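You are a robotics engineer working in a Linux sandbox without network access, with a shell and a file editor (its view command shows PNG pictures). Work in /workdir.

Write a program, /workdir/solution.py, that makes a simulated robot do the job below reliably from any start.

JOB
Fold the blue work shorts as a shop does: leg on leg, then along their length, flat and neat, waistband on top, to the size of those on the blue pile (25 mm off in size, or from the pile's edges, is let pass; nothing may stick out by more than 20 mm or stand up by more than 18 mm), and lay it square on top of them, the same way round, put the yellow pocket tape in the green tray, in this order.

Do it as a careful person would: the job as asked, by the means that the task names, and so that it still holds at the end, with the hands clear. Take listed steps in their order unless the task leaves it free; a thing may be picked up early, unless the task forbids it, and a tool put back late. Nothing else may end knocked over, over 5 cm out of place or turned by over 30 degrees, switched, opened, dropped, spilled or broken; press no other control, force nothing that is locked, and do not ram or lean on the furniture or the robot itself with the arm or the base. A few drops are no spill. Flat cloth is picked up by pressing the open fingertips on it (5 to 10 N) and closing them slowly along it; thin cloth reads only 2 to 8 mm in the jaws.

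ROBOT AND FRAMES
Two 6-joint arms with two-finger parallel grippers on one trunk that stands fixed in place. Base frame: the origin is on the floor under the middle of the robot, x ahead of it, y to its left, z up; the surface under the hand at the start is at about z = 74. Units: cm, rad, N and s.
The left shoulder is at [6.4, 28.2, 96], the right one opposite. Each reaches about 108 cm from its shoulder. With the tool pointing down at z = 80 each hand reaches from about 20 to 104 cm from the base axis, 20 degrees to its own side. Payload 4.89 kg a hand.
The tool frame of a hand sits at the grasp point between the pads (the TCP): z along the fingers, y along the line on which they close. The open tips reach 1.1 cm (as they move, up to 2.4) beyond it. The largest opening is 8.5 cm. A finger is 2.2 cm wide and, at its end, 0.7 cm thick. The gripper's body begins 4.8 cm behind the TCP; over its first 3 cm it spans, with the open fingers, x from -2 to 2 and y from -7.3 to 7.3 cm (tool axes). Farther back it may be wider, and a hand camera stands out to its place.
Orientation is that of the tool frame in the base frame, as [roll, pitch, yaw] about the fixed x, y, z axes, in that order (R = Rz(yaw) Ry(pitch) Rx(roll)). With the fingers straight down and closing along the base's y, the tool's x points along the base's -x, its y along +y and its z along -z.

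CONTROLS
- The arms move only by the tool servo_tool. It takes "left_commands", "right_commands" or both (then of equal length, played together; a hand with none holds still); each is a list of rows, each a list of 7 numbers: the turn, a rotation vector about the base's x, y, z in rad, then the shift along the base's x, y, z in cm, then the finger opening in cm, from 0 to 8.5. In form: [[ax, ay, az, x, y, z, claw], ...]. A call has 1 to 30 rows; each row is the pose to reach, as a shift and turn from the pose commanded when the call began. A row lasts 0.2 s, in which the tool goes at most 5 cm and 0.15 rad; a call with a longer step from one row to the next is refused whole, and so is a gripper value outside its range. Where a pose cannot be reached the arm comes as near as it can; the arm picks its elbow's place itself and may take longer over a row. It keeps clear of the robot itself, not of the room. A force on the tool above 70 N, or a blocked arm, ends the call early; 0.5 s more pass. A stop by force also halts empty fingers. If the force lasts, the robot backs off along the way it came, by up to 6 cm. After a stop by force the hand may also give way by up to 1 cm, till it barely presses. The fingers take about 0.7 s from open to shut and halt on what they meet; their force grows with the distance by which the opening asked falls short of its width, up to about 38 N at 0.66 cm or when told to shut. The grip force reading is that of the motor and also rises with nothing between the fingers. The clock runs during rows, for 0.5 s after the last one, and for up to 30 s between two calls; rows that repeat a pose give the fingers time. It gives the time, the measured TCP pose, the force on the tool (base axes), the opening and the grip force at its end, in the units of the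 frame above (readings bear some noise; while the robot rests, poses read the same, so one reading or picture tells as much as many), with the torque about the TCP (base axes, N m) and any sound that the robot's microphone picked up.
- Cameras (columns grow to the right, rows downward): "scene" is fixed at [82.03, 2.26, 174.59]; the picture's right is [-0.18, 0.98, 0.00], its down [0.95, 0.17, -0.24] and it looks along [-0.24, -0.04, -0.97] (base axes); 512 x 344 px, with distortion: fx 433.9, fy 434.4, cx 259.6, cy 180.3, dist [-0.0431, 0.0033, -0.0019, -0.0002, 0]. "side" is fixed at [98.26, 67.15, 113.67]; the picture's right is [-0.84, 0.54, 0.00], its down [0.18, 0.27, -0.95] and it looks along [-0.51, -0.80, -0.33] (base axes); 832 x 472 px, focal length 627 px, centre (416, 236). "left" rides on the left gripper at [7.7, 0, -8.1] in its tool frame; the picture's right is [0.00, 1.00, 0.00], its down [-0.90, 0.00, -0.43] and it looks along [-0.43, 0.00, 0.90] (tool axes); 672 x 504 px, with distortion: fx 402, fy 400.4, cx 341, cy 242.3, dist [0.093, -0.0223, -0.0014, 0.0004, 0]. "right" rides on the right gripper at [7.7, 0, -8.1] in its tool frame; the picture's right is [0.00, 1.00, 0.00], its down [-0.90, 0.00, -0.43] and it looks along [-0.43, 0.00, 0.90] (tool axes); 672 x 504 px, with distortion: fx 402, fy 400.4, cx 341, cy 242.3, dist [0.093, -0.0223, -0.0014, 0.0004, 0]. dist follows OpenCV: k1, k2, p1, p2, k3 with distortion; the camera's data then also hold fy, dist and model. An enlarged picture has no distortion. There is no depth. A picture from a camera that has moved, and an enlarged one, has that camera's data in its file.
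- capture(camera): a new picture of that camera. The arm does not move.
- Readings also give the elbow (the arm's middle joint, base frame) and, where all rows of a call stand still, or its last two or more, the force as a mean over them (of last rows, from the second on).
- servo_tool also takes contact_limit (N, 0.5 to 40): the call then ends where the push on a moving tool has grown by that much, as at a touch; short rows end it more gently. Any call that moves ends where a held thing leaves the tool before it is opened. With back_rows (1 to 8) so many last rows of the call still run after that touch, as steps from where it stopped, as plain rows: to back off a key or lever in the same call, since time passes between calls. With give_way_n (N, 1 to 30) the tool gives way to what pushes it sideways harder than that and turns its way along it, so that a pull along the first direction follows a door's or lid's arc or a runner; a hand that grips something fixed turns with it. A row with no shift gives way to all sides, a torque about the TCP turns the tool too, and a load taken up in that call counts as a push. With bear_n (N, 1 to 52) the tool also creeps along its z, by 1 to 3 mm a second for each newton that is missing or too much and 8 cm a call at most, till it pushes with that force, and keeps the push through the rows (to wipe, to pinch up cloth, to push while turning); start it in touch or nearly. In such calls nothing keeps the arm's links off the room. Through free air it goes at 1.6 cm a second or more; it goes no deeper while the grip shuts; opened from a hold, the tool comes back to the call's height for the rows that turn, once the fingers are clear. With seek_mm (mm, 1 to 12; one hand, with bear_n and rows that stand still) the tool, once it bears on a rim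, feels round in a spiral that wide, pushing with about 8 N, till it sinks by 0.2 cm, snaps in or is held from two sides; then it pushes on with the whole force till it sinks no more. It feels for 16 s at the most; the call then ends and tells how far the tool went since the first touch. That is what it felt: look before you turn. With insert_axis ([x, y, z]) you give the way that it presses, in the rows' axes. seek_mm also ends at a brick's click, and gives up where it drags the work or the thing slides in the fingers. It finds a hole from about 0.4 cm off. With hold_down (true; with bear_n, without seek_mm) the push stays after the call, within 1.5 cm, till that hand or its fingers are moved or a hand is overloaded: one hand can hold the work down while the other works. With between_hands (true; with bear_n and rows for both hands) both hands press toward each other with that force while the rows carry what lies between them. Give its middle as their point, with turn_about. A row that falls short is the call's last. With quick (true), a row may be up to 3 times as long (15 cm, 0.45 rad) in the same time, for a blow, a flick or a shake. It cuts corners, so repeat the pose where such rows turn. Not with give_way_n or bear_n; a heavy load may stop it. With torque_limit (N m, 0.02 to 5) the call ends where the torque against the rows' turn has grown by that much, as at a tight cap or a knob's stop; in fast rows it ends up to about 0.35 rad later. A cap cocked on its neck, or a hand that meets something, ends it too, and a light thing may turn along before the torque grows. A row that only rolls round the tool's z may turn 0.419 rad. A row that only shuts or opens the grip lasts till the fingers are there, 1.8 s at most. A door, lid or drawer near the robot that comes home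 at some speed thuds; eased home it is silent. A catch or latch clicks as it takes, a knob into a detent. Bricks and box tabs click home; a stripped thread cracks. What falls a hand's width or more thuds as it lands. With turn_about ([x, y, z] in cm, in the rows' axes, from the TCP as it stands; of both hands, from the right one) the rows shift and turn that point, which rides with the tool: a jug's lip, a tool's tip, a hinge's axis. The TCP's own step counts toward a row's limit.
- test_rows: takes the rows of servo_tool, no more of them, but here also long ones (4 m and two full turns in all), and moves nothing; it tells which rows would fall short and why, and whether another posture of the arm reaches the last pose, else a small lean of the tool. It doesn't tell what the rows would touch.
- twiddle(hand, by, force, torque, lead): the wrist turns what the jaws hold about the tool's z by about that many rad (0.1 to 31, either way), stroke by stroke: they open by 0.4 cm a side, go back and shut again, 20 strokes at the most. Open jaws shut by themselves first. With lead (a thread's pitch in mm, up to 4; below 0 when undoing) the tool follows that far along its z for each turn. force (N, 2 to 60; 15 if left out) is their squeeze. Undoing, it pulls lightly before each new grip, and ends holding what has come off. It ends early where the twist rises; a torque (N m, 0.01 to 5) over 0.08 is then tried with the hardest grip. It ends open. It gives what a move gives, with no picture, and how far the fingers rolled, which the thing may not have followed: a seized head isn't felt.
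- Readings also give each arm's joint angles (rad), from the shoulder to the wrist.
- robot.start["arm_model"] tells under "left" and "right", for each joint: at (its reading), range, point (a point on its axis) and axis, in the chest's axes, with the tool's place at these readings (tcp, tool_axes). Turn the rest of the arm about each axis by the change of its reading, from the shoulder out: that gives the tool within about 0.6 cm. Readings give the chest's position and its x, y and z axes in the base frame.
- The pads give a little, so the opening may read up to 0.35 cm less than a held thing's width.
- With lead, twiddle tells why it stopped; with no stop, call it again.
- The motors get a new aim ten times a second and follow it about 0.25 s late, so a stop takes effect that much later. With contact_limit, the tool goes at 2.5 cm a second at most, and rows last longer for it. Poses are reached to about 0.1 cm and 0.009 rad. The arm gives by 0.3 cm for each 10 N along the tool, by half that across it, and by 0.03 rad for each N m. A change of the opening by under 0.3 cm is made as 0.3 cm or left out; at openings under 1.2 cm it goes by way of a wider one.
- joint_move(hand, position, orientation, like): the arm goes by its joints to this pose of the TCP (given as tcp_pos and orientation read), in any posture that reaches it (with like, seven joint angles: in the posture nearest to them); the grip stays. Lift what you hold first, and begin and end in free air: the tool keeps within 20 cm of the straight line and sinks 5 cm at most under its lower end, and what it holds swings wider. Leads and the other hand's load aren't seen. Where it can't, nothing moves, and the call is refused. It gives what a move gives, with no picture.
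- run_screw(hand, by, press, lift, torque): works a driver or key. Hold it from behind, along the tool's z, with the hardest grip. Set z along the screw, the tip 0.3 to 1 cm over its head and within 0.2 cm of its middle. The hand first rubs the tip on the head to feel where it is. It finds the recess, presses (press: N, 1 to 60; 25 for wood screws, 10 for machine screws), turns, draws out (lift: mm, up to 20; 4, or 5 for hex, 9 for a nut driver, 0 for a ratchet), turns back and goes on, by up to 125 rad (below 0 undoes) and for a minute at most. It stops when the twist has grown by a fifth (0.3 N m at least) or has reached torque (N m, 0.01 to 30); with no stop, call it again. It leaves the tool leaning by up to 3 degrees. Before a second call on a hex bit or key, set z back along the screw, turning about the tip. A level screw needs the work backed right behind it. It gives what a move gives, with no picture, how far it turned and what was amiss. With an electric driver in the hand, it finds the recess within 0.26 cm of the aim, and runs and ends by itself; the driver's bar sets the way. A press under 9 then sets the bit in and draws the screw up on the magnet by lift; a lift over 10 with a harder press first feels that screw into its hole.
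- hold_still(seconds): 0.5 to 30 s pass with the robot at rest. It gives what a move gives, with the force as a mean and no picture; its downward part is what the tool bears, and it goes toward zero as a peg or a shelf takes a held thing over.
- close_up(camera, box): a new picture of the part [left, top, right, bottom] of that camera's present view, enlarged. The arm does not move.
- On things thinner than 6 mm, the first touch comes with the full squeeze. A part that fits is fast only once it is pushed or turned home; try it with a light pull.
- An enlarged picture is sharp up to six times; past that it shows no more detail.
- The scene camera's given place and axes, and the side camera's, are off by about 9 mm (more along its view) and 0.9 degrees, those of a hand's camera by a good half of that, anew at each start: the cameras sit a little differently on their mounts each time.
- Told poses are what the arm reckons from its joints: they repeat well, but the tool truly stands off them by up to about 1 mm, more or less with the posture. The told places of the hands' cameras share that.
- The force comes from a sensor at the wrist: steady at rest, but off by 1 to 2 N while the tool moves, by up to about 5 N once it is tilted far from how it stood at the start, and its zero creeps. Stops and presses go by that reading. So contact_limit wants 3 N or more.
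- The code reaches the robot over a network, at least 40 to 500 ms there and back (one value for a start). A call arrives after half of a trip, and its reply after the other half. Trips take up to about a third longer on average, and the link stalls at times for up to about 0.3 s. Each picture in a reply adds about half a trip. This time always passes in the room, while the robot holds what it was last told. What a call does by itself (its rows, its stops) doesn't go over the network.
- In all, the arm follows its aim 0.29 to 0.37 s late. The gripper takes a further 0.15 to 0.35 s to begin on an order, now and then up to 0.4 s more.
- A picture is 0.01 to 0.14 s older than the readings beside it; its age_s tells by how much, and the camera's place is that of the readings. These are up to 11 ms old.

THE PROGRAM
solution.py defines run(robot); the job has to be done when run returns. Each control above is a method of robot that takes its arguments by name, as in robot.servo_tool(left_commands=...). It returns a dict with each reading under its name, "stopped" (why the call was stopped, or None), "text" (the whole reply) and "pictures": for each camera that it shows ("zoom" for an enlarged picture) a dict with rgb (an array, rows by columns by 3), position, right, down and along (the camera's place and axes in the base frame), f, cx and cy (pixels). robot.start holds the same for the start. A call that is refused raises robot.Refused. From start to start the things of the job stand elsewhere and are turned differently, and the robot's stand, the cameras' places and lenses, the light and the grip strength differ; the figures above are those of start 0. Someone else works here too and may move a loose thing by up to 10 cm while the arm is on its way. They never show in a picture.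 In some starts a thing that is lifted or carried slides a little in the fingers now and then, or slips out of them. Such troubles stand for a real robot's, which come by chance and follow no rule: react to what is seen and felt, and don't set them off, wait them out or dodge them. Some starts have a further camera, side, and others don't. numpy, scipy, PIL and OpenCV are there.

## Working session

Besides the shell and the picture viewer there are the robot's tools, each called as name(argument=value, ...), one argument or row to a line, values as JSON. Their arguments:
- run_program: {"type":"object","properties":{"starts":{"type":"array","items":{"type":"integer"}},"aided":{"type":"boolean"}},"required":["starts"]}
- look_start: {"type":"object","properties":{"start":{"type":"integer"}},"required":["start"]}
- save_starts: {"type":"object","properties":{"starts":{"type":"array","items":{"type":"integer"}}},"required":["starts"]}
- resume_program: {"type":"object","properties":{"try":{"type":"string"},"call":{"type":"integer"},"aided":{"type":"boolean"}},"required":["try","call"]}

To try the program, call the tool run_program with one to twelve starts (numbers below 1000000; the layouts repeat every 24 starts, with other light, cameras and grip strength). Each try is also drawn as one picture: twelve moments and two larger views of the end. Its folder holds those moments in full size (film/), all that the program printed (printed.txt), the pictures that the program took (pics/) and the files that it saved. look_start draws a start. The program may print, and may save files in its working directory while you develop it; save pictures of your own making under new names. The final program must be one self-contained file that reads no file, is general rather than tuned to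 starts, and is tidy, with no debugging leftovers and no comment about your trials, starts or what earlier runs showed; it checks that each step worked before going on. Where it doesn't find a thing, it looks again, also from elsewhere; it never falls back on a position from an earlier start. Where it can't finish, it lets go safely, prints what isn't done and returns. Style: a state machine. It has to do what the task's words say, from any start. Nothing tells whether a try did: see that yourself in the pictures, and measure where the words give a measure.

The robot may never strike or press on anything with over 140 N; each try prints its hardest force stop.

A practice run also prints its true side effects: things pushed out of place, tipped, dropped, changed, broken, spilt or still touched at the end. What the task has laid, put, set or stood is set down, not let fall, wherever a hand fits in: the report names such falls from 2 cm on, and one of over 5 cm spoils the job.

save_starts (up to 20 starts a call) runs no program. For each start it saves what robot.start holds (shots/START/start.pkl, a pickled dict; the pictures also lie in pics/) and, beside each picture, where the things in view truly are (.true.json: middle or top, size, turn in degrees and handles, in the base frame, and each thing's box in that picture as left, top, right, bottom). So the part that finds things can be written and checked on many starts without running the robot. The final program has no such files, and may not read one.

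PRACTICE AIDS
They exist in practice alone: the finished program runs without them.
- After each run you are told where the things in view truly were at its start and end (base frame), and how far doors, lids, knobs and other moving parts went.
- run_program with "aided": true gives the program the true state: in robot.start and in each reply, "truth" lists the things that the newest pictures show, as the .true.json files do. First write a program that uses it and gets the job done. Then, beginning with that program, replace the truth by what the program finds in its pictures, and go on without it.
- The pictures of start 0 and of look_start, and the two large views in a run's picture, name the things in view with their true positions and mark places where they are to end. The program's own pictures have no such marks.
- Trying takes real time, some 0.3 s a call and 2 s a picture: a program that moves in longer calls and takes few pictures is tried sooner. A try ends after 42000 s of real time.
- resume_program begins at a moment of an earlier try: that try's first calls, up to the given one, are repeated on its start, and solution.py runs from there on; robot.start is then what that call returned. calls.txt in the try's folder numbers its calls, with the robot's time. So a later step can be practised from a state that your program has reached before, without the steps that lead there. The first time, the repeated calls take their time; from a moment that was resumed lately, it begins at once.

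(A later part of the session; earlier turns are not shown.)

View /tmp/a.png

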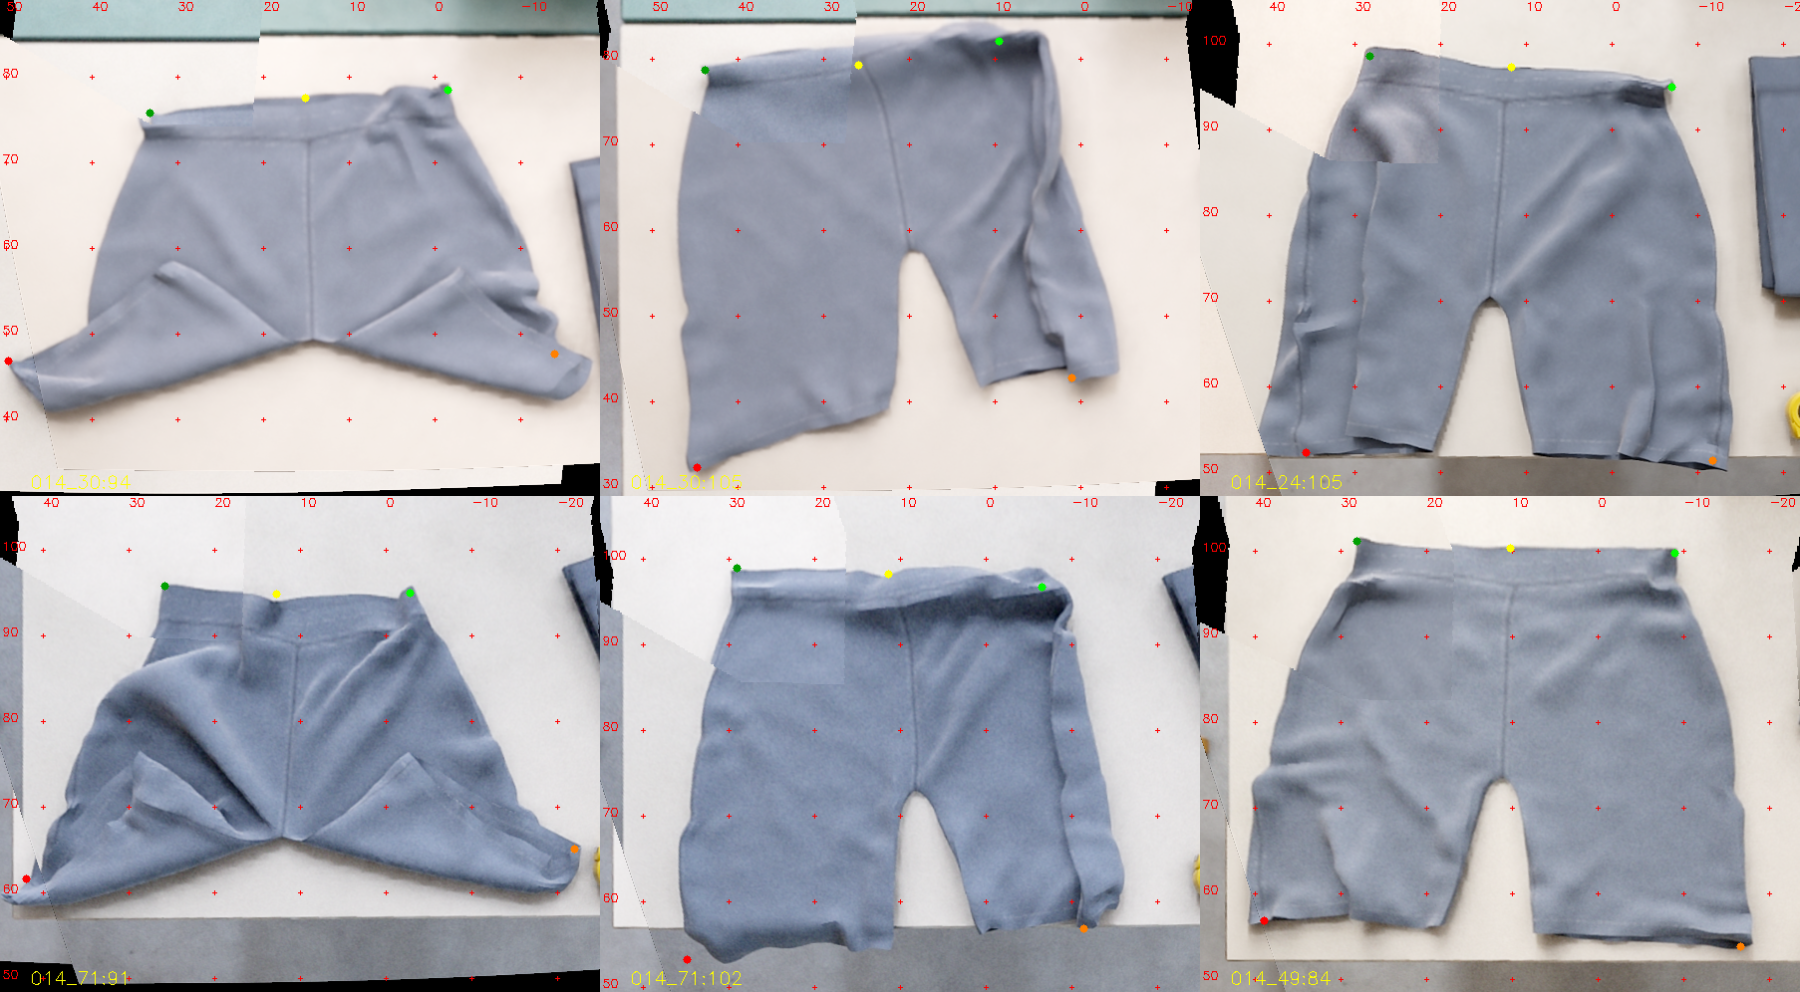

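```bash
cd /workdir/dev; sed -n '/== LEG_ON_LEG/,+16p' ../runs/014_start49/log.txt | cut -c1-250 | head -40; grep -n "slipped\|missed" ../runs/01[014]*/log.txt | cut -c1-150; sed -n 1,200p mock.py | cut -c1-260
```

```text
== LEG_ON_LEG
  #86 rows 9 wall 6726 t 213.0  L [97.  10.2 76.9] F[-0.3 -0.2  0.6] o4.52 R [75.1 11.4 76.8] F[0.1 0.6 0.3] o4.52
       own [[56.9, 39.0, 75.5], [53.9, -16.6, 75.3], [99.8, -8.9, 74.7], [101.2, 28.2, 75.4]] neck [100.4, 10.3, 74.3] top 77.1 open 0.9
  #87 rows 12 wall 7135 t 222.7  L [97.2 10.1 77. ] F[-0.8  1.2  7.3] o0.85 R [75.3 11.4 76.9] F[-1.2  0.7  6.6] o0.85
       own [[57.7, 38.5, 75.5], [54.3, -15.6, 75.5], [100.8, -7.3, 74.8], [101.5, 26.2, 75.3]] neck [100.5, 10.3, 76.0] top 76.7 open 0.87
  #88 rows 2 wall 7201 t 224.0  L [97.1 10.2 80.4] F[-0.6  0.3 -0.7] o0.75 R [75.1 11.3 80.3] F[ 0.1  0.3 -0.7] o0.72
       own [[57.9, 38.3, 75.5], [54.4, -15.6, 75.6], [100.9, -6.5, 74.9], [101.6, 25.5, 75.4]] neck [100.3, 10.4, 79.3] top 79.5 open 0.86
  #89 rows 26 wall 7256 t 225.4  L [96.9 10.2 93.8] F[-1.4  1.4 -0.3] o0.75 R [75.1 11.3 92.5] F[-0.1  0.3 -0.6] o0.68
     ! right hand out of reach, approached as far as the arm can: row 3 (row 3: the arm would meet the other arm; short by 1.4 cm and 0.0 rad)
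       own [[61.4, 32.6, 75.5], [58.6, -10.3, 75.6], [102.6, 7.1, 74.4], [102.2, 12.6, 75.4]] neck [100.3, 10.5, 92.9] top 93.1 open 0.53
TROUBLE Trouble('an arm fell short')
== trouble
  #90 capture scene trouble
  #91 capture side trouble
== SPREAD
  #92 rows 10 wall 7313 t 227.2 stopped in row 2 (left hand): the arm was blocked (arm near the other arm); the commanded pose is now the meas L [96.8 10.2 93.7] F[-0.2  0.8 -1.1] o0.72 R [75.1 11.3 92.4] F[ 0.4  0.  -0.6] o0.68
     ! left hand out of reach, approached as far as the arm can: row 1 (row 1: the arm would meet the other arm; short by 2.1 cm and 0.122 rad)
../runs/011_start25/log.txt:88:TROUBLE Trouble('a pinch missed the cloth')
../runs/011_start25/log.txt:107:TROUBLE Trouble('a pinch missed the cloth')
../runs/011_start25/log.txt:126:TROUBLE Trouble('a pinch missed the cloth')
../runs/011_start25/log.txt:145:TROUBLE Trouble('a pinch missed the cloth')
../runs/011_start25/log.txt:211:TROUBLE Trouble('a pinch missed the cloth')
../runs/011_start29/log.txt:84:TROUBLE Trouble('a pinch missed the cloth')
../runs/011_start29/log.txt:103:TROUBLE Trouble('a pinch missed the cloth')
../runs/011_start29/log.txt:122:TROUBLE Trouble('a pinch missed the cloth')
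../runs/014_start28/log.txt:64:TROUBLE Trouble('a pinch missed the cloth')
"""kinematic robot + crude one-layer cloth, to catch bugs offline"""
import sys,os,pickle,json,importlib.util,copy
sys.path.insert(0,'/workdir/dev')
import numpy as np, cv2
from scipy.spatial import Delaunay
from scipy.spatial.transform import Rotation
import core as C
from t2 import truth as shot_truth
HALF=[(0,18.8),(4,19),(27,27.2),(46.5,29.7),(46.5,5.5),(28.7,0)]
PILES={0:(84.8,-33.2,6.5),1:(87.7,-42.8,-9.5),2:(94.4,-22.3,16.4),4:(86,-24,0),14:(92,-23,-10),16:(86,-39,5),18:(85,-24,-5),20:(90,-25,5)}
class Refused(Exception): pass
class Cloth:
    def __init__(s,centre,rng):
        poly=np.array(HALF+[(a,-b) for a,b in HALF[-2::-1]],np.float32)
        rim=C.along_outline(poly,3.6); g=np.array([(a,b) for a in np.arange(3,54,3.5) for b in np.arange(-31.5,32,3.5) if cv2.pointPolygonTest(poly,(float(a),float(b)),True)>2])
        s.uv=np.vstack([rim,g]); T=Delaunay(s.uv).simplices
        s.T=np.array([t for t in T if cv2.pointPolygonTest(poly,tuple(map(float,s.uv[t].mean(0))),True)>0.2])
        E=np.unique(np.sort(np.vstack([s.T[:,[0,1]],s.T[:,[1,2]],s.T[:,[0,2]]]),1),axis=0); s.E=E
        n=len(s.uv); s.L=np.linalg.norm(s.uv[E[:,0]]-s.uv[E[:,1]],axis=1)
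        from scipy.sparse import coo_matrix, csgraph
        d=np.linalg.norm(s.uv[:,None]-s.uv,axis=2); mid=(s.uv[:,None]+s.uv)/2
        ok=(d<11)&~((mid[...,0]>29)&(s.uv[:,None,1]*s.uv[None,:,1]<0)); s.geo=csgraph.shortest_path(np.where(ok,d,0))
        s.B=np.argwhere(np.triu(ok&(d>5.5)&(d<7.6))); s.LB=d[s.B[:,0],s.B[:,1]]
        mk=lambda E:coo_matrix((np.r_[np.ones(len(E)),-np.ones(len(E))],(np.r_[E[:,0],E[:,1]],np.r_[np.arange(len(E)),np.arange(len(E))])),(n,len(E))).tocsr()
        s.M=mk(E); s.MB=mk(s.B); s.MT=s.M.T.tocsr(); s.MBT=s.MB.T.tocsr()
        s.own=[np.argmin(np.linalg.norm(s.uv-p,axis=1)) for p in ((46.5,30),(46.5,-30),(0,-18.8),(0,18.8),(0,0))]
        D=Delaunay(s.uv); s.lines=[]
        for q in (np.linspace((4,-18.5),(4,18.5),20),np.linspace((4,0),(28.3,0),14)):
            k=D.find_simplex(q); w=np.einsum('nij,nj->ni',D.transform[k,:2],q-D.transform[k,2]); s.lines.append((D.simplices[k],np.c_[w,1-w.sum(1)]))
        x=s.uv.copy(); z=np.zeros(n)
        for nrm,off in (((0.35,-0.94),16),((-0.9,-0.43),-16),((0.1,1.0),21),((1,-0.2),44)):
            nrm=C.unit(nrm); dd=x@nrm-off; x=x-2*np.maximum(dd,0)[:,None]*nrm
        x=(x-(x.min(0)+x.max(0))/2)@C.turn(C.UP,180+rng.uniform(-30,30))[:2,:2].T+centre
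        s.x=np.c_[x,np.full(n,74.3)]; s.v=np.zeros((n,3)); s.pins={}; s.awake=0
    def step(s,floor,pins,dt=0.0125):
        s.v[:,2]-=981*dt; s.v*=0.985; p=s.x+s.v*dt; fl=floor(s.x); touch=(p[:,2]<fl)&(s.x[:,2]>fl-4)
        p[touch,:2]=s.x[touch,:2]
        for it in range(8):
            d=s.MT@p; l=np.sqrt((d*d).sum(1))+1e-9; p-=s.M@(d*(0.27*(l-s.L)/l)[:,None])
            if it%4==0: d=s.MBT@p; l=np.sqrt((d*d).sum(1))+1e-9; p-=s.MB@(d*(0.006*(l-s.LB)/l)[:,None])
            for i,q in pins:
                p[i]=q; 
                if it%4==3:
                    d=p-q; l=np.sqrt((d*d).sum(1))+1e-9; p-=d*(np.maximum(l-s.geo[i],0)/l)[:,None]
            p[touch,2]=np.maximum(p[touch,2],fl[touch])
        d=p[touch,:2]-s.x[touch,:2]; l=np.linalg.norm(d,axis=1,keepdims=True)+1e-9; p[touch,:2]=s.x[touch,:2]+d*np.maximum(l-0.06,0)/l
        s.v=(p-s.x)/dt; s.v[touch]*=0.3; s.x=p
class Mock:
    Refused=Refused
    def __init__(s,n,variant=None,slips=()):
        s.variant=variant; s.layout=n; s.start=st=pickle.load(open(f'/workdir/shots/{n}/start.pkl','rb')); th=shot_truth(n); s.t=0; s.slips=list(slips); s.calls=0
        tr=th.get('green tray',{'centre':[42.1,-15.2],'yaw':-135}); s.tray=C.Frame(tr['centre'][:2],tr['yaw']+90)
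        p=th.get('pile'); c=(*p['centre'][:2],p['yaw']+90) if p else PILES[n]; s.pile=C.Frame(C.Frame(c[:2],c[2]).place(-C.PILE_SIZE/2),c[2]); s.warn=[]
        s.tape=np.array(th['yellow pocket tape']['centre']); s.cloth=Cloth(np.array(th['blue work shorts']['centre'][:2]),np.random.default_rng(n))
        s.table=s.tray.place([(-8.5,24.5),(53,24.5),(53,-85.5),(-8.5,-85.5)])
        s.floor=np.where(C.Grid.fill(s.pile.place(C.PILE_OUTLINE)),77.5,np.where(C.Grid.fill(s.table),74.3,0.0))
        s.arm={h:C.Arm(st,h) for h in C.HANDS}; s.P={h:np.array(st[h+'_tcp_pos']) for h in C.HANDS}
        s.R={h:Rotation.from_euler('xyz',st[h+'_orientation']).as_matrix() for h in C.HANDS}; s.G={h:8.5 for h in C.HANDS}; s.held={}; s.cam=copy.deepcopy(st['pictures']); s.warn=[]
        st['truth']=s.truth(); s.film=[]
    def truth(s):
        x=s.cloth.x; o=np.round(x[s.cloth.own],1).tolist()
        return [dict(name='blue work shorts',centre=[0,0,0],own_corners=o[:4],neck=o[4],top_z=round(x[:,2].max(),1),lies_open=0)]
    def reply(s,stopped=None):
        r=dict(time=s.t,stopped=stopped,text='',truth=s.truth(),pictures={})
        for h in C.HANDS:
            k=s.held.get(h); r.update({h+'_tcp_pos':s.P[h].tolist(),h+'_orientation':Rotation.from_matrix(s.R[h]).as_euler('xyz').tolist(),h+'_wrist_force':[0,0,0],h+'_finger_force':0,
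               h+'_opening':s.G[h] if k is None else 5.1 if k=='tape' else 0.48*k[1]})
        return r
    def hold_still(s,seconds): s.t+=seconds+0.5; return s.reply()
    def servo_tool(s,quick=False,contact_limit=None,bear_n=None,**kw):
        s.calls+=1; rows={h:np.array(kw[h+'_commands']) for h in C.HANDS if h+'_commands' in kw}; base={h:(s.P[h].copy(),s.R[h].copy()) for h in rows}; n=len(next(iter(rows.values()))); s.t+=1.1
        for r in rows.values():
            d=np.diff(np.vstack([np.zeros(7),r]),axis=0); k=3 if quick else 1
            if len(r)!=n or n>30 or np.linalg.norm(d[:,3:6],axis=1).max()>5*k or np.linalg.norm(d[:,:3],axis=1).max()>0.15*k+0.01 or r[:,6].min()<0 or r[:,6].max()>8.5 or np.isnan(r).any(): raise Refused('bad rows %.2f %.2f'%(np.linalg.norm(d[:,3:6],axis=1).ma
        for i in range(n):
            old={h:s.P[h]+1.8*s.R[h][:,2] for h in C.HANDS}; dt=0.2
            for h,r in rows.items():
                p=base[h][0]+r[i,3:6]; R=Rotation.from_rotvec(r[i,:3]).as_matrix()@base[h][1]
                if contact_limit: dt=max(dt,C.dist(p,s.P[h])/2.5)
                if not s.arm[h].reaches(p,R,0.0): s.warn.append(f'call {s.calls} row {i} {h} unreachable {p.round(0)}')
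                ax=s.arm[h].wrist(p,R)[2]
                if ax@R[:,0]>0.98: s.warn.append(f'call {s.calls} row {i} {h} joint6')
                low=min((p+R@q)[2] for q in ([0,7.3,-4.8],[0,-7.3,-4.8],[10,0,-8.1]))
                if low<75: s.warn.append(f'call {s.calls} row {i} {h} body low {low:.1f}')
                was=s.G[h]; s.P[h],s.R[h],s.G[h]=p,R,r[i,6]; tip=p+1.8*R[:,2]
                if h in s.held and s.G[h]>(5.2 if s.held[h]=='tape' else 1.5):
                    if s.held[h]=='tape': s.tape[2]=75.4
                    del s.held[h]
                elif h not in s.held and s.G[h]<4.6 and C.dist(s.tape[:2],p[:2])<1.5 and p[2]<78: s.held[h]='tape'
                elif h not in s.held and s.G[h]<0.1<was and bear_n:
                    d=np.linalg.norm(s.cloth.x-tip,axis=1); idx=[]
                    for j in np.argsort(d):
                        if d[j]<2.8 and all(s.cloth.geo[j,q]>9 for q in idx): idx.append(j)
                    if idx: s.held[h]=(idx,len(idx))
                if s.held.get(h)=='tape': s.tape=p-[0,0,1.1]
            a,b=(s.arm[h].spheres(s.P[h],s.R[h]) for h in C.HANDS); gap=(np.linalg.norm(a[:,None,:3]-b[:,:3],axis=2)-a[:,None,3]-b[:,3]).min()
            if gap<-3.5: s.warn.append(f'call {s.calls} row {i} gap {gap:.1f}')
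            hc=[h for h in s.held if s.held[h]!='tape']; s.cloth.awake=6 if hc else s.cloth.awake-1; s.t+=dt
            if s.cloth.awake>0:
                for u in np.arange(1,17)/16:
                    s.cloth.step(lambda x:C.Grid.read(s.floor,x[:,:2]),[(j,old[h]+u*(s.P[h]+1.8*s.R[h][:,2]-old[h])) for h in hc for j in s.held[h][0]])
            if s.slips and s.t>s.slips[0] and s.held:
                s.slips.pop(0); h=list(s.held)[-1]
                if s.held.pop(h)=='tape': s.tape[2]=75.4
                for _ in range(80): s.cloth.step(lambda x:C.Grid.read(s.floor,x[:,:2]),[(j,s.P[k]) for k in s.held if s.held[k]!='tape' for j in s.held[k][0]])
                return s.reply('a held thing left the tool')
            if len(hc)==2:
                over=C.dist(s.P['left'],s.P['right'])-min(s.cloth.geo[a,b] for a in s.held['left'][0] for b in s.held['right'][0])
                if contact_limit and over>-1: return s.reply('the force on the tool changed by as much as was asked')
                if over>2.5: s.warn.append(f'call {s.calls} row {i} overstretch {over:.1f}')
        return s.reply()
    def capture(s,camera):
        if camera not in s.cam: raise Refused('no such camera')
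        s.calls+=1; s.t+=0.35; p=dict(s.cam[camera])
        if camera in C.HANDS:
            R=s.R[camera]; p.update(position=s.P[camera]+R@[7.7,0,-8.1],right=R@[0,1,0],down=R@C.unit([-.9,0,-.43]),along=R@C.unit([-.43,0,.9]))
        im=np.zeros_like(p['rgb'])+np.uint8([95,95,100])
        def fill(pts,col):
            px,d=C.project(p,pts)
            if d.min()>3 and np.abs(px).max()<1500: cv2.fillPoly(im,[np.int32(px*8)],col,shift=3)
        flat=lambda q,z:np.c_[q,np.full(len(q),z)]
        for a in np.arange(-8.5,53,6.15):
            for b in np.arange(-85.5,24,5.5): fill(flat(s.tray.place([(a,b),(a+6.15,b),(a+6.15,b+5.5),(a,b+5.5)]),74),(205,192,180))
        fill(flat(s.pile.place(C.along_outline(C.PILE_OUTLINE,3)),76.8),(70,76,92)); fill(flat(s.tray.place([(-4.2,-7),(4.2,-7),(4.2,7),(-4.2,7)]),76),(30,110,45))
        ring=np.array([C.direction(a) for a in range(0,360,30)]); fill(flat(s.tape[:2]+2.5*ring,s.tape[2]+1.2),(215,160,20)); fill(flat(s.tape[:2]+1.3*ring,s.tape[2]+1.2),(35,35,38))
        for t in s.cloth.T[np.argsort(s.cloth.x[s.cloth.T,2].mean(1))]: fill(s.cloth.x[t],(70,76,92))
        for idx,w in s.cloth.lines:
            px,d=C.project(p,(s.cloth.x[idx]*w[...,None]).sum(1))
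            if d.min()>3 and np.abs(px).max()<1500: cv2.polylines(im,[np.int32(px*8)],False,(52,57,70),2,cv2.LINE_AA,3)
        p['rgb']=im; r=s.reply(); r['pictures']={camera:p}
        if camera in C.HANDS: s.film.append(im[::-1,::-1,::-1])
        return r
if __name__=='__main__':
    from mont import mont
    for n in map(int,sys.argv[1].split(',')):
        d=f'/tmp/mock/{n}'; os.makedirs(d,exist_ok=True); os.chdir(d); os.system('rm -f *')
        spec=importlib.util.spec_from_file_location('sol','/workdir/solution.py'); sol=importlib.util.module_from_spec(spec); spec.loader.exec_module(sol)
        m=Mock(n,tuple(sys.argv[2].split(',')) if len(sys.argv)>2 and sys.argv[2]!='-' else None,[float(x) for x in sys.argv[3].split(',')] if len(sys.argv)>3 else ()); sol.run(m)
        print('start',n,'t %.0f'%m.t,'warnings',len(m.warn),m.warn[::max(1,len(m.warn)//5)][:6])
        if m.film: cv2.imwrite('film.png',mont([np.ascontiguousarray(f) for f in m.film[4:]],5,340))
```

```bash
cd /workdir/dev; cat s4.py; cat maps.py; python3 s4.py 2>&1 | tail -30
```

```text
from maps import *
for n in range(24):
    sc=mscene(n); P=sc.pile
    f=lambda h,b,lim: max([a for a in np.arange(-10,45,0.5) if dist(ARM[h].base[:2],P.place((a,b)))<=lim],default=-99)
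    print(n,P.origin,'%.0f'%P.yaw,'left max a',f('left',2.9,109),'| b-5',f('left',-2,109),' right',f('right',25,109),' right@b3',f('right',3,109),'near edge %.0f'%((sc.table.middle-sc.table.half[0]*sc.table.inward)@sc.table.inward),'left end %.0f'%((sc.table.middle+sc.table.half[1]*sc.table.across)@sc.table.across), 'tray',sc.tray.origin)
from r12 import *
def mscene(n):
    L=[l for l in open(f'/tmp/mock/{n}/log.txt') if l.startswith('mount')][-1]
    v=[float(x) for x in re.findall(r'-?\d+\.?\d*(?:e-?\d+)?',L[L.index('pile'):])]
    sc=Scene(ARM); sc.pile,sc.tray,sc.tape=Frame(v[0:2],v[2]),Frame(v[3:5],v[5]),Frame(v[6:8],0)
    t=sc.table=Table.__new__(Table); t.middle,t.yaw,t.half=np.array(v[8:10]),v[10],np.array(v[11:13]); t.inward=direction(t.yaw); t.across=left_of(t.inward); t.mask=t.clearance(Grid.XY)>0
    from t2 import truth
    c=np.array(truth(n)['blue work shorts']['centre'][:2]); sc.heap=Shorts([],np.linalg.norm(Grid.XY-c,axis=2)<14); sc.tape0=sc.tape.origin
    sc.tape=Frame(sc.parking_place(sc.heap),0); return sc
FULL=np.vstack([HALF_SHORTS,HALF_SHORTS[-2:0:-1]*(1,-1)])
def draw(sc,n):
    im=np.zeros(Grid.SHAPE+(3,),np.uint8); im[sc.table.mask]=110; im[sc.pile_mask()]=(60,70,130); im[sc.tray_mask()]=(0,140,0); im[sc.heap.mask]=90
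    dot(im,sc.tape.origin,(255,220,0),10); dot(im,sc.tape0,(140,120,0),10)
    for h in HANDS:
        for r in (90,103): poly(im,[ARM[h].base[:2]+r*direction(a) for a in range(-80,81,2)],(60,60,60),False)
    f=sc.place_to_spread(); poly(im,f.place([(0,-28),(0,28),(36,19),(36,-19)]),(255,255,255),w=2)
    o=sc.place_to_open_out(); poly(im,o.place(FULL+(2,0)),(255,80,80),w=2)
    out='%d tape %s spread %s %.0f open %s %.0f'%(n,sc.tape.origin,f.origin,f.yaw,o.origin,o.yaw)
    for h,col in (('left',(0,255,255)),('right',(255,0,255))):
        d=sc.place_to_double(h,36.0); poly(im,d.place(HALF_SHORTS),col,w=2); out+=' %s %s %.0f'%(h,d.origin,d.yaw)
    print(out); return show(im[40:620,:500])
if __name__=='__main__':
    cv2.imwrite('/tmp/a.png',mont([draw(mscene(n),n) for n in map(int,sys.argv[1].split(','))],3,580))
0 [ 69.6 -19.6] 7 left max a 26.0 | b-5 30.0  right 42.5  right@b3 42.5 near edge 52 left end 50 tray [ 60.5 -36. ]
1 [ 76.9 -25.5] -10 left max a 11.0 | b-5 14.0  right 41.5  right@b3 38.5 near edge 52 left end 45 tray [ 60.5 -41. ]
2 [ 77.1 -11.5] 17 left max a 26.5 | b-5 31.0  right 30.5  right@b3 31.5 near edge 62 left end 60 tray [ 70.5 -26. ]
3 [ 72.  -19.2] 0 left max a 22.0 | b-5 25.5  right 42.5  right@b3 41.0 near edge 47 left end 50 tray [ 55.5 -36. ]
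4 [72.5 -8.8] 0 left max a 28.0 | b-5 30.5  right 42.0  right@b3 38.0 near edge 52 left end 60 tray [ 60.5 -26. ]
5 [ 75.5 -17.9] 6 left max a 20.5 | b-5 24.5  right 37.0  right@b3 36.0 near edge 57 left end 50 tray [ 65.5 -36. ]
6 [ 42.2 -21.6] 12 left max a 44.5 | b-5 44.5  right 44.5  right@b3 44.5 near edge 22 left end 54 tray [ 30.5 -31. ]
7 [ 57.1 -12.1] -34 left max a 34.5 | b-5 35.0  right 44.5  right@b3 44.5 near edge 32 left end 105 tray [ 42.1 -15.2]
8 [ 58.8 -14.3] -37 left max a 31.5 | b-5 32.0  right 44.5  right@b3 44.5 near edge 32 left end 105 tray [ 42.1 -15.2]
9 [ 71.5 -18.4] 11 left max a 26.5 | b-5 30.5  right 39.0  right@b3 39.5 near edge 57 left end 50 tray [ 65.5 -36. ]
10 [ 72.9 -22.5] -8 left max a 17.0 | b-5 20.0  right 44.5  right@b3 42.0 near edge 52 left end 45 tray [ 60.5 -41. ]
11 [ 50.6 -28.6] 5 left max a 38.5 | b-5 43.0  right 44.5  right@b3 44.5 near edge 32 left end 45 tray [ 40.5 -40.9]
12 [ 74.  -18.4] -18 left max a 18.0 | b-5 20.0  right 44.5  right@b3 43.5 near edge 47 left end 50 tray [ 55.5 -36.1]
13 [ 73.7 -18.2] -8 left max a 19.5 | b-5 22.0  right 44.5  right@b3 41.0 near edge 47 left end 50 tray [ 55.5 -36.1]
14 [81.4 -5.6] -10 left max a 20.0 | b-5 21.5  right 38.5  right@b3 31.0 near edge 57 left end 60 tray [ 65.5 -26. ]
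15 [ 68.3 -15.8] 1 left max a 28.5 | b-5 31.5  right 44.5  right@b3 43.5 near edge 52 left end 50 tray [ 60.5 -36. ]
16 [ 71.2 -24.9] 5 left max a 19.5 | b-5 24.0  right 41.5  right@b3 42.0 near edge 52 left end 45 tray [ 60.5 -41. ]
17 [ 60.7 -14.2] 11 left max a 41.5 | b-5 44.5  right 44.5  right@b3 44.5 near edge 47 left end 55 tray [ 55.5 -31. ]
18 [72.9 -7.7] -5 left max a 27.5 | b-5 29.5  right 44.0  right@b3 38.5 near edge 52 left end 60 tray [ 60.5 -26. ]
19 [ 76.3 -18.3] -16 left max a 16.5 | b-5 18.0  right 44.5  right@b3 40.5 near edge 47 left end 50 tray [ 55.5 -36.1]
20 [ 75.2 -10.9] 5 left max a 25.5 | b-5 28.5  right 37.0  right@b3 35.0 near edge 57 left end 60 tray [ 65.5 -26. ]
21 [ 55.9 -19.7] 1 left max a 38.0 | b-5 41.5  right 44.5  right@b3 44.5 near edge 32 left end 45 tray [ 40.5 -40.9]
22 [ 69.5 -11.5] 6 left max a 31.5 | b-5 34.5  right 42.5  right@b3 40.5 near edge 52 left end 55 tray [ 60.5 -31.1]
23 [ 72.5 -32.5] 24 left max a 17.0 | b-5 26.0  right 35.0  right@b3 42.0 near edge 57 left end 45 tray [ 65.5 -40.9]
```

```bash
cd /workdir/dev; grep -n -i "pump" e*.py chain*.py | cut -c1-330; sed -n 1,60p chain3.py | cut -c1-240; grep -h "^swing\|^hang" ../runs/01[23]_start36/log.txt | cut -c1-170
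```

```text
e11.py:2: 'pump': [(-1.5, 30), (-8, 29), (-17, 29.5), (-7.5, 33), (0, 29.5), (0, 20), (0, 8)],
e11.py:4: 'pump early': [(-1.5, 30), (-8, 30), (-17, 31), (-7.5, 32), (0, 25), (0, 13), (0, 8)],
e11.py:6: 'pump small': [(-1, 29), (-6, 29), (-12, 29), (-6, 30), (0, 28), (0, 18), (0, 9)],
e11.py:44:        for k, name in enumerate(('pump', 'single', 'pump early', 'single early', 'pump small', 'static', None)):
from chain2 import *
import sys,cv2
M=[dict(wn=wn,c=c,damp=d,drag=dr,mu=mu,L=L,open=o) for wn,c,d,dr,mu,L,o in ((7,3.5,.3,0,.7,26,10),(7,4.5,1,0.005,.5,26,30),(12,3.5,.6,0,.7,26,10),(7,4,1,0.005,1.0,24,0),(9,4,.5,0,.7,18,-50))]
AF=-11.0
def rows(p,n):
    r=[(min(a,0),max(h,2),70,.2) for a,h in p.reshape(-1,2)]; last=np.array(r[-1]); 
    return r+[tuple(last+(np.array([AF,1.3,70,.2])-last)*s) for s in (1/3,2/3,1)]
def evaluate(Ps,n):
    R=[rows(p,n) for p in Ps]; H,X=batch([dict(m,rows=r) for r in R for m in M],0.2*len(R[0])+0.6,0.0025)
    end=X[:,-1,-1,0].reshape(len(Ps),-1); L=np.array([m['L'] for m in M]); peak=np.where(X[:,:,-1,1]<0.3,X[:,:,-1,0],-50).max(1).reshape(len(Ps),-1)
    early=np.where(X[:,:,-1,1]<0.8,np.maximum(-X[:,:,-1,0],0),0).max(1).reshape(len(Ps),-1)
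    R=np.array(R); st=np.diff(R[:,:,:2],axis=1); over=np.maximum(np.linalg.norm(st,axis=2)-13,0).sum(1)
    far=np.maximum(R[:,1:,0],R[:,:-1,0]); over+=np.maximum(abs(st[:,:,0])-(7.5-0.35*far),0).sum(1)+np.maximum(R[:,:,1]-36,0).sum(1)
    short=AF+L-end
    return -short.mean(1)-0.7*short.max(1)+0.5*np.minimum(peak-(AF+L),4).min(1)-2*over-0.3*early.max(1),short,peak
if __name__=='__main__':
    n=int(sys.argv[1]); rng=np.random.default_rng(0)
    init={4:[(-16,27),(-8,27),(0,24),(0,14),(-4,8)],6:[(0,28),(-7,28),(-16,28),(-8,27),(0,24),(0,14),(-4,8)]}[n]
    mu=np.ravel(init).astype(float); sd=np.full(len(mu),3.0)
    for it in range(16):
        Ps=mu+sd*rng.standard_normal((160,len(mu))); s,short,peak=evaluate(Ps,n); k=np.argsort(-np.nan_to_num(s,nan=-999))[:20]
        mu=Ps[k].mean(0); sd=0.6*Ps[k].std(0)+0.4*sd+0.02
    s,short,peak=evaluate(np.array([mu,np.ravel(init)]),n); print(np.round(np.array(rows(mu,n))[:,:2],1).tolist(),s.round(1),short.round(1),peak.round(1),sep='\n')
hang 16.0 C [25.1, 2.3, 85.9] W [21.9, 17.2, 84.0] [19.1, 15.4, 82.3] H [18.5, 28.9, 89.1] [15.7, 29.8, 89.7] top 109.4 box [[14.6, 29.1], [19.2, 28.7], [24.9, 1.7], [14.
swing pump 17.5 C [33.0, -1.5, 75.0] W [34.2, 17.6, 74.9] [33.7, 14.7, 74.1] H [23.6, 27.5, 74.5] [19.4, 28.3, 77.3] top 87.7 box [[13.1, 26.8], [34.2, 17.6], [33.0, -1.5
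hang 0.5 C [8.1, 1.8, 86.1] W [4.4, 17.2, 84.8] [1.8, 15.5, 83.0] H [2.1, 28.6, 89.9] [-0.1, 28.9, 91.3] top 110.2 box [[-1.8, 28.1], [3.5, 28.3], [7.8, 1.1], [-0.7, -0.0
swing single 17.5 C [28.7, -1.6, 78.8] W [29.2, 17.4, 78.1] [28.7, 14.5, 76.2] H [19.8, 28.0, 78.0] [16.7, 28.5, 77.3] top 87.5 box [[11.3, 26.8], [20.9, 27.4], [28.8, -1
hang 16.0 C [22.5, 1.8, 84.5] W [19.0, 17.3, 83.6] [16.0, 15.4, 82.0] H [16.9, 28.5, 89.4] [14.6, 28.9, 90.7] top 109.2 box [[13.1, 27.8], [19.1, 28.1], [22.2, 0.9], [15.
swing pump early 17.5 C [35.9, -1.1, 75.3] W [36.3, 17.9, 75.3] [36.7, 14.9, 74.1] H [27.8, 28.1, 74.4] [24.1, 28.6, 74.1] top 87.6 box [[17.6, 29.2], [28.8, 27.0], [35.9
hang 0.5 C [8.6, 1.1, 86.1] W [5.5, 17.0, 84.9] [2.8, 15.1, 82.9] H [3.2, 28.6, 90.4] [0.6, 29.1, 91.2] top 110.3 box [[-1.1, 27.8], [3.3, 28.5], [8.2, 0.4], [-0.5, 0.0]]
swing single early 17.5 C [33.0, -2.3, 75.2] W [34.8, 16.8, 75.1] [34.0, 13.9, 74.1] H [26.7, 27.4, 74.7] [23.1, 28.0, 74.2] top 87.5 box [[17.0, 29.4], [27.7, 26.5], [33
hang 16.5 C [22.7, 1.8, 83.6] W [19.1, 17.3, 82.7] [16.0, 15.4, 81.2] H [17.6, 28.7, 88.3] [14.9, 29.3, 89.5] top 108.3 box [[14.0, 28.6], [19.4, 28.2], [22.4, 1.0], [15.
swing pump small 17.5 C [33.5, -1.6, 75.2] W [34.2, 17.4, 74.9] [34.1, 14.5, 74.1] H [26.4, 27.6, 74.8] [22.5, 28.1, 74.2] top 88.6 box [[17.2, 29.4], [27.3, 26.8], [33.5
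hang 17.5 C [23.7, 1.8, 83.5] W [20.1, 17.1, 82.6] [17.1, 15.4, 81.1] H [18.7, 28.7, 88.1] [16.0, 29.4, 89.4] top 108.2 box [[15.0, 28.4], [20.5, 28.1], [23.4, 1.0], [16.
swing static 17.5 C [22.5, -0.1, 78.0] W [20.8, 18.1, 77.5] [17.6, 15.6, 77.3] H [17.9, 27.6, 78.5] [14.4, 29.5, 77.8] top 87.5 box [[6.4, 29.2], [17.5, 28.1], [22.5, -0.
hang 16.0 C [24.9, 0.6, 85.6] W [22.2, 17.1, 84.3] [19.5, 15.0, 82.5] H [19.2, 28.5, 89.4] [16.3, 29.6, 90.3] top 109.4 box [[14.5, 28.1], [19.2, 28.5], [24.9, 0.6], [15.
swing pump early 17.5 C [35.7, -1.2, 75.5] W [36.5, 17.7, 75.8] [36.8, 14.9, 74.3] H [28.8, 28.2, 74.9] [24.6, 29.0, 74.1] top 87.5 box [[17.9, 29.5], [28.8, 28.2], [35.7
```

```bash
cd /workdir/dev; cat chain2.py | cut -c1-250; sed -n '/def swings/,/def /p' e10.py e11.py | cut -c1-250 | head -40
```

```text
"""batched 2-D flap with a clamped root on a lagging hand"""
import numpy as np
def hand(rows,wn,dt,T,pre=0.0):
    "rows: (a, h, phi, duration); first row is the start"
    P=np.array(rows,float); tt=np.r_[0,np.cumsum(P[1:,3])]+pre
    t=np.arange(0,T,dt); ts=np.floor(t/0.1)*0.1+0.1
    from scipy.signal import lfilter
    aim=np.stack([np.interp(ts,tt,P[:,k]) for k in range(3)],1)-P[0,:3]; k=np.exp(-wn*dt)
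    for _ in range(2): aim=lfilter([1-k],[1,-k],aim,axis=0)
    return aim+P[0,:3]
def sim(H,L,c,damp,drag,mu,dt,n=9,keep=50):
    "H: (N,T,3); angle coordinates"
    N,T,_=H.shape; l=(L/n)[:,None]*np.ones(n); EI=981*c**3
    tri=np.tril(np.ones((n,n)))  # node i = sum_{j<=i} l e_j
    m=np.ones(n); m[-1]=0.5; S=(m[:,None,None]*tri[:,:,None]*tri[:,None,:]).sum(0); W=tri.T@m
    th=np.zeros((N,n)); om=np.zeros((N,n)); acc=np.zeros_like(H); acc[:,1:-1]=np.diff(H,2,axis=1)/dt**2; vel=np.gradient(H,dt,axis=1)
    D=np.eye(n)-np.eye(n,k=-1); K=D.T@D; K[0,0]+=1.0; kb=(EI/l[:,0]**4)[:,None,None]*K; out=[]; anchor=np.zeros((N,n))
    for k in range(-int(0.8/dt),T):
        q=max(k,0); s,co=np.sin(th),np.cos(th); d=th[:,:,None]-th[:,None,:]
        x=H[:,q,0,None]+np.cumsum(l*s,1); z=H[:,q,1,None]-np.cumsum(l*co,1)
        vx=vel[:,q,0,None]+np.cumsum(l*co*om,1); vz=vel[:,q,1,None]+np.cumsum(l*s*om,1)
        vn=vx*co+vz*s; dn=drag[:,None]*abs(vn)*vn; dm=damp[:,None] if k>=0 else 14.0
        fx=-acc[:,q,0,None]-dm*vx-dn*co; fz=-981-acc[:,q,1,None]-dm*vz-dn*s
        nrm=np.maximum(np.where(z<0,-z*2e4-np.minimum(vz,5)*120,0),0); ft=np.clip(-(x-anchor)*1e4-vx*60,-mu[:,None]*nrm,mu[:,None]*nrm)
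        anchor=np.where(abs(ft)<mu[:,None]*nrm,anchor,x+ft/1e4); fx=fx+ft; fz=fz+nrm
        Q=(co*((fx*m)@tri)+s*((fz*m)@tri))/l-np.einsum('nij,nj->ni',S*np.sin(d),om**2)-np.einsum('nij,nj->ni',kb,th+0.012*om)
        Q[:,0]+=2*EI/l[:,0]**4*np.radians(H[:,q,2])
        om=om+dt*np.linalg.solve(S*np.cos(d)+dt*(0.012+dt)*kb,Q[...,None])[...,0]; th=th+dt*om
        if k>=0 and k%keep==0: out.append(np.stack([x,z],-1))
    return np.stack(out,1)
def batch(trials,T,dt=0.002):
    H=np.array([hand(t['rows'],t['wn'],dt,T) for t in trials]); H[...,2]+=np.array([t['open'] for t in trials])[:,None]
    g=lambda k:np.array([t[k] for t in trials],float)
    return H[:,::50],sim(H,g('L'),g('c'),g('damp'),g('drag'),g('mu'),dt)
def old(stride,dip):
    return [(-2*stride,29.5,70,0),(-stride,29.5,70,.2),(0,29.5,70,.2+max(stride-8,0)*0.04),(0,29.5-dip,70,.2),(0,20,70,.2)]
if __name__=='__main__':
    import itertools
    V=((12,.3),(12,3.5),(12,7),(8,2),(14,2)); obs=np.array([0.8,2.8,6,7,-0.5])
    P=[dict(wn=wn,c=c,damp=d,drag=dr,mu=0.7,L=26,open=o) for wn,c,d,dr,o in itertools.product((7,10,14,20),(3.5,4.5,5.5),(0.3,1.0,2.0),(0,0.01),(10,40))]
    H,X=batch([dict(p,rows=old(*v)) for p in P for v in V],2.0)
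    E=X[:,-1,-1,0].reshape(len(P),-1); st=(X[:,0,-1,0]-H[:,0,0]).reshape(len(P),-1)[:,0]
    for k in np.argsort(abs(E-obs).mean(1))[:14]: print(P[k],E[k].round(1),st[k].round(1),abs(E[k]-obs).mean().round(2))
```

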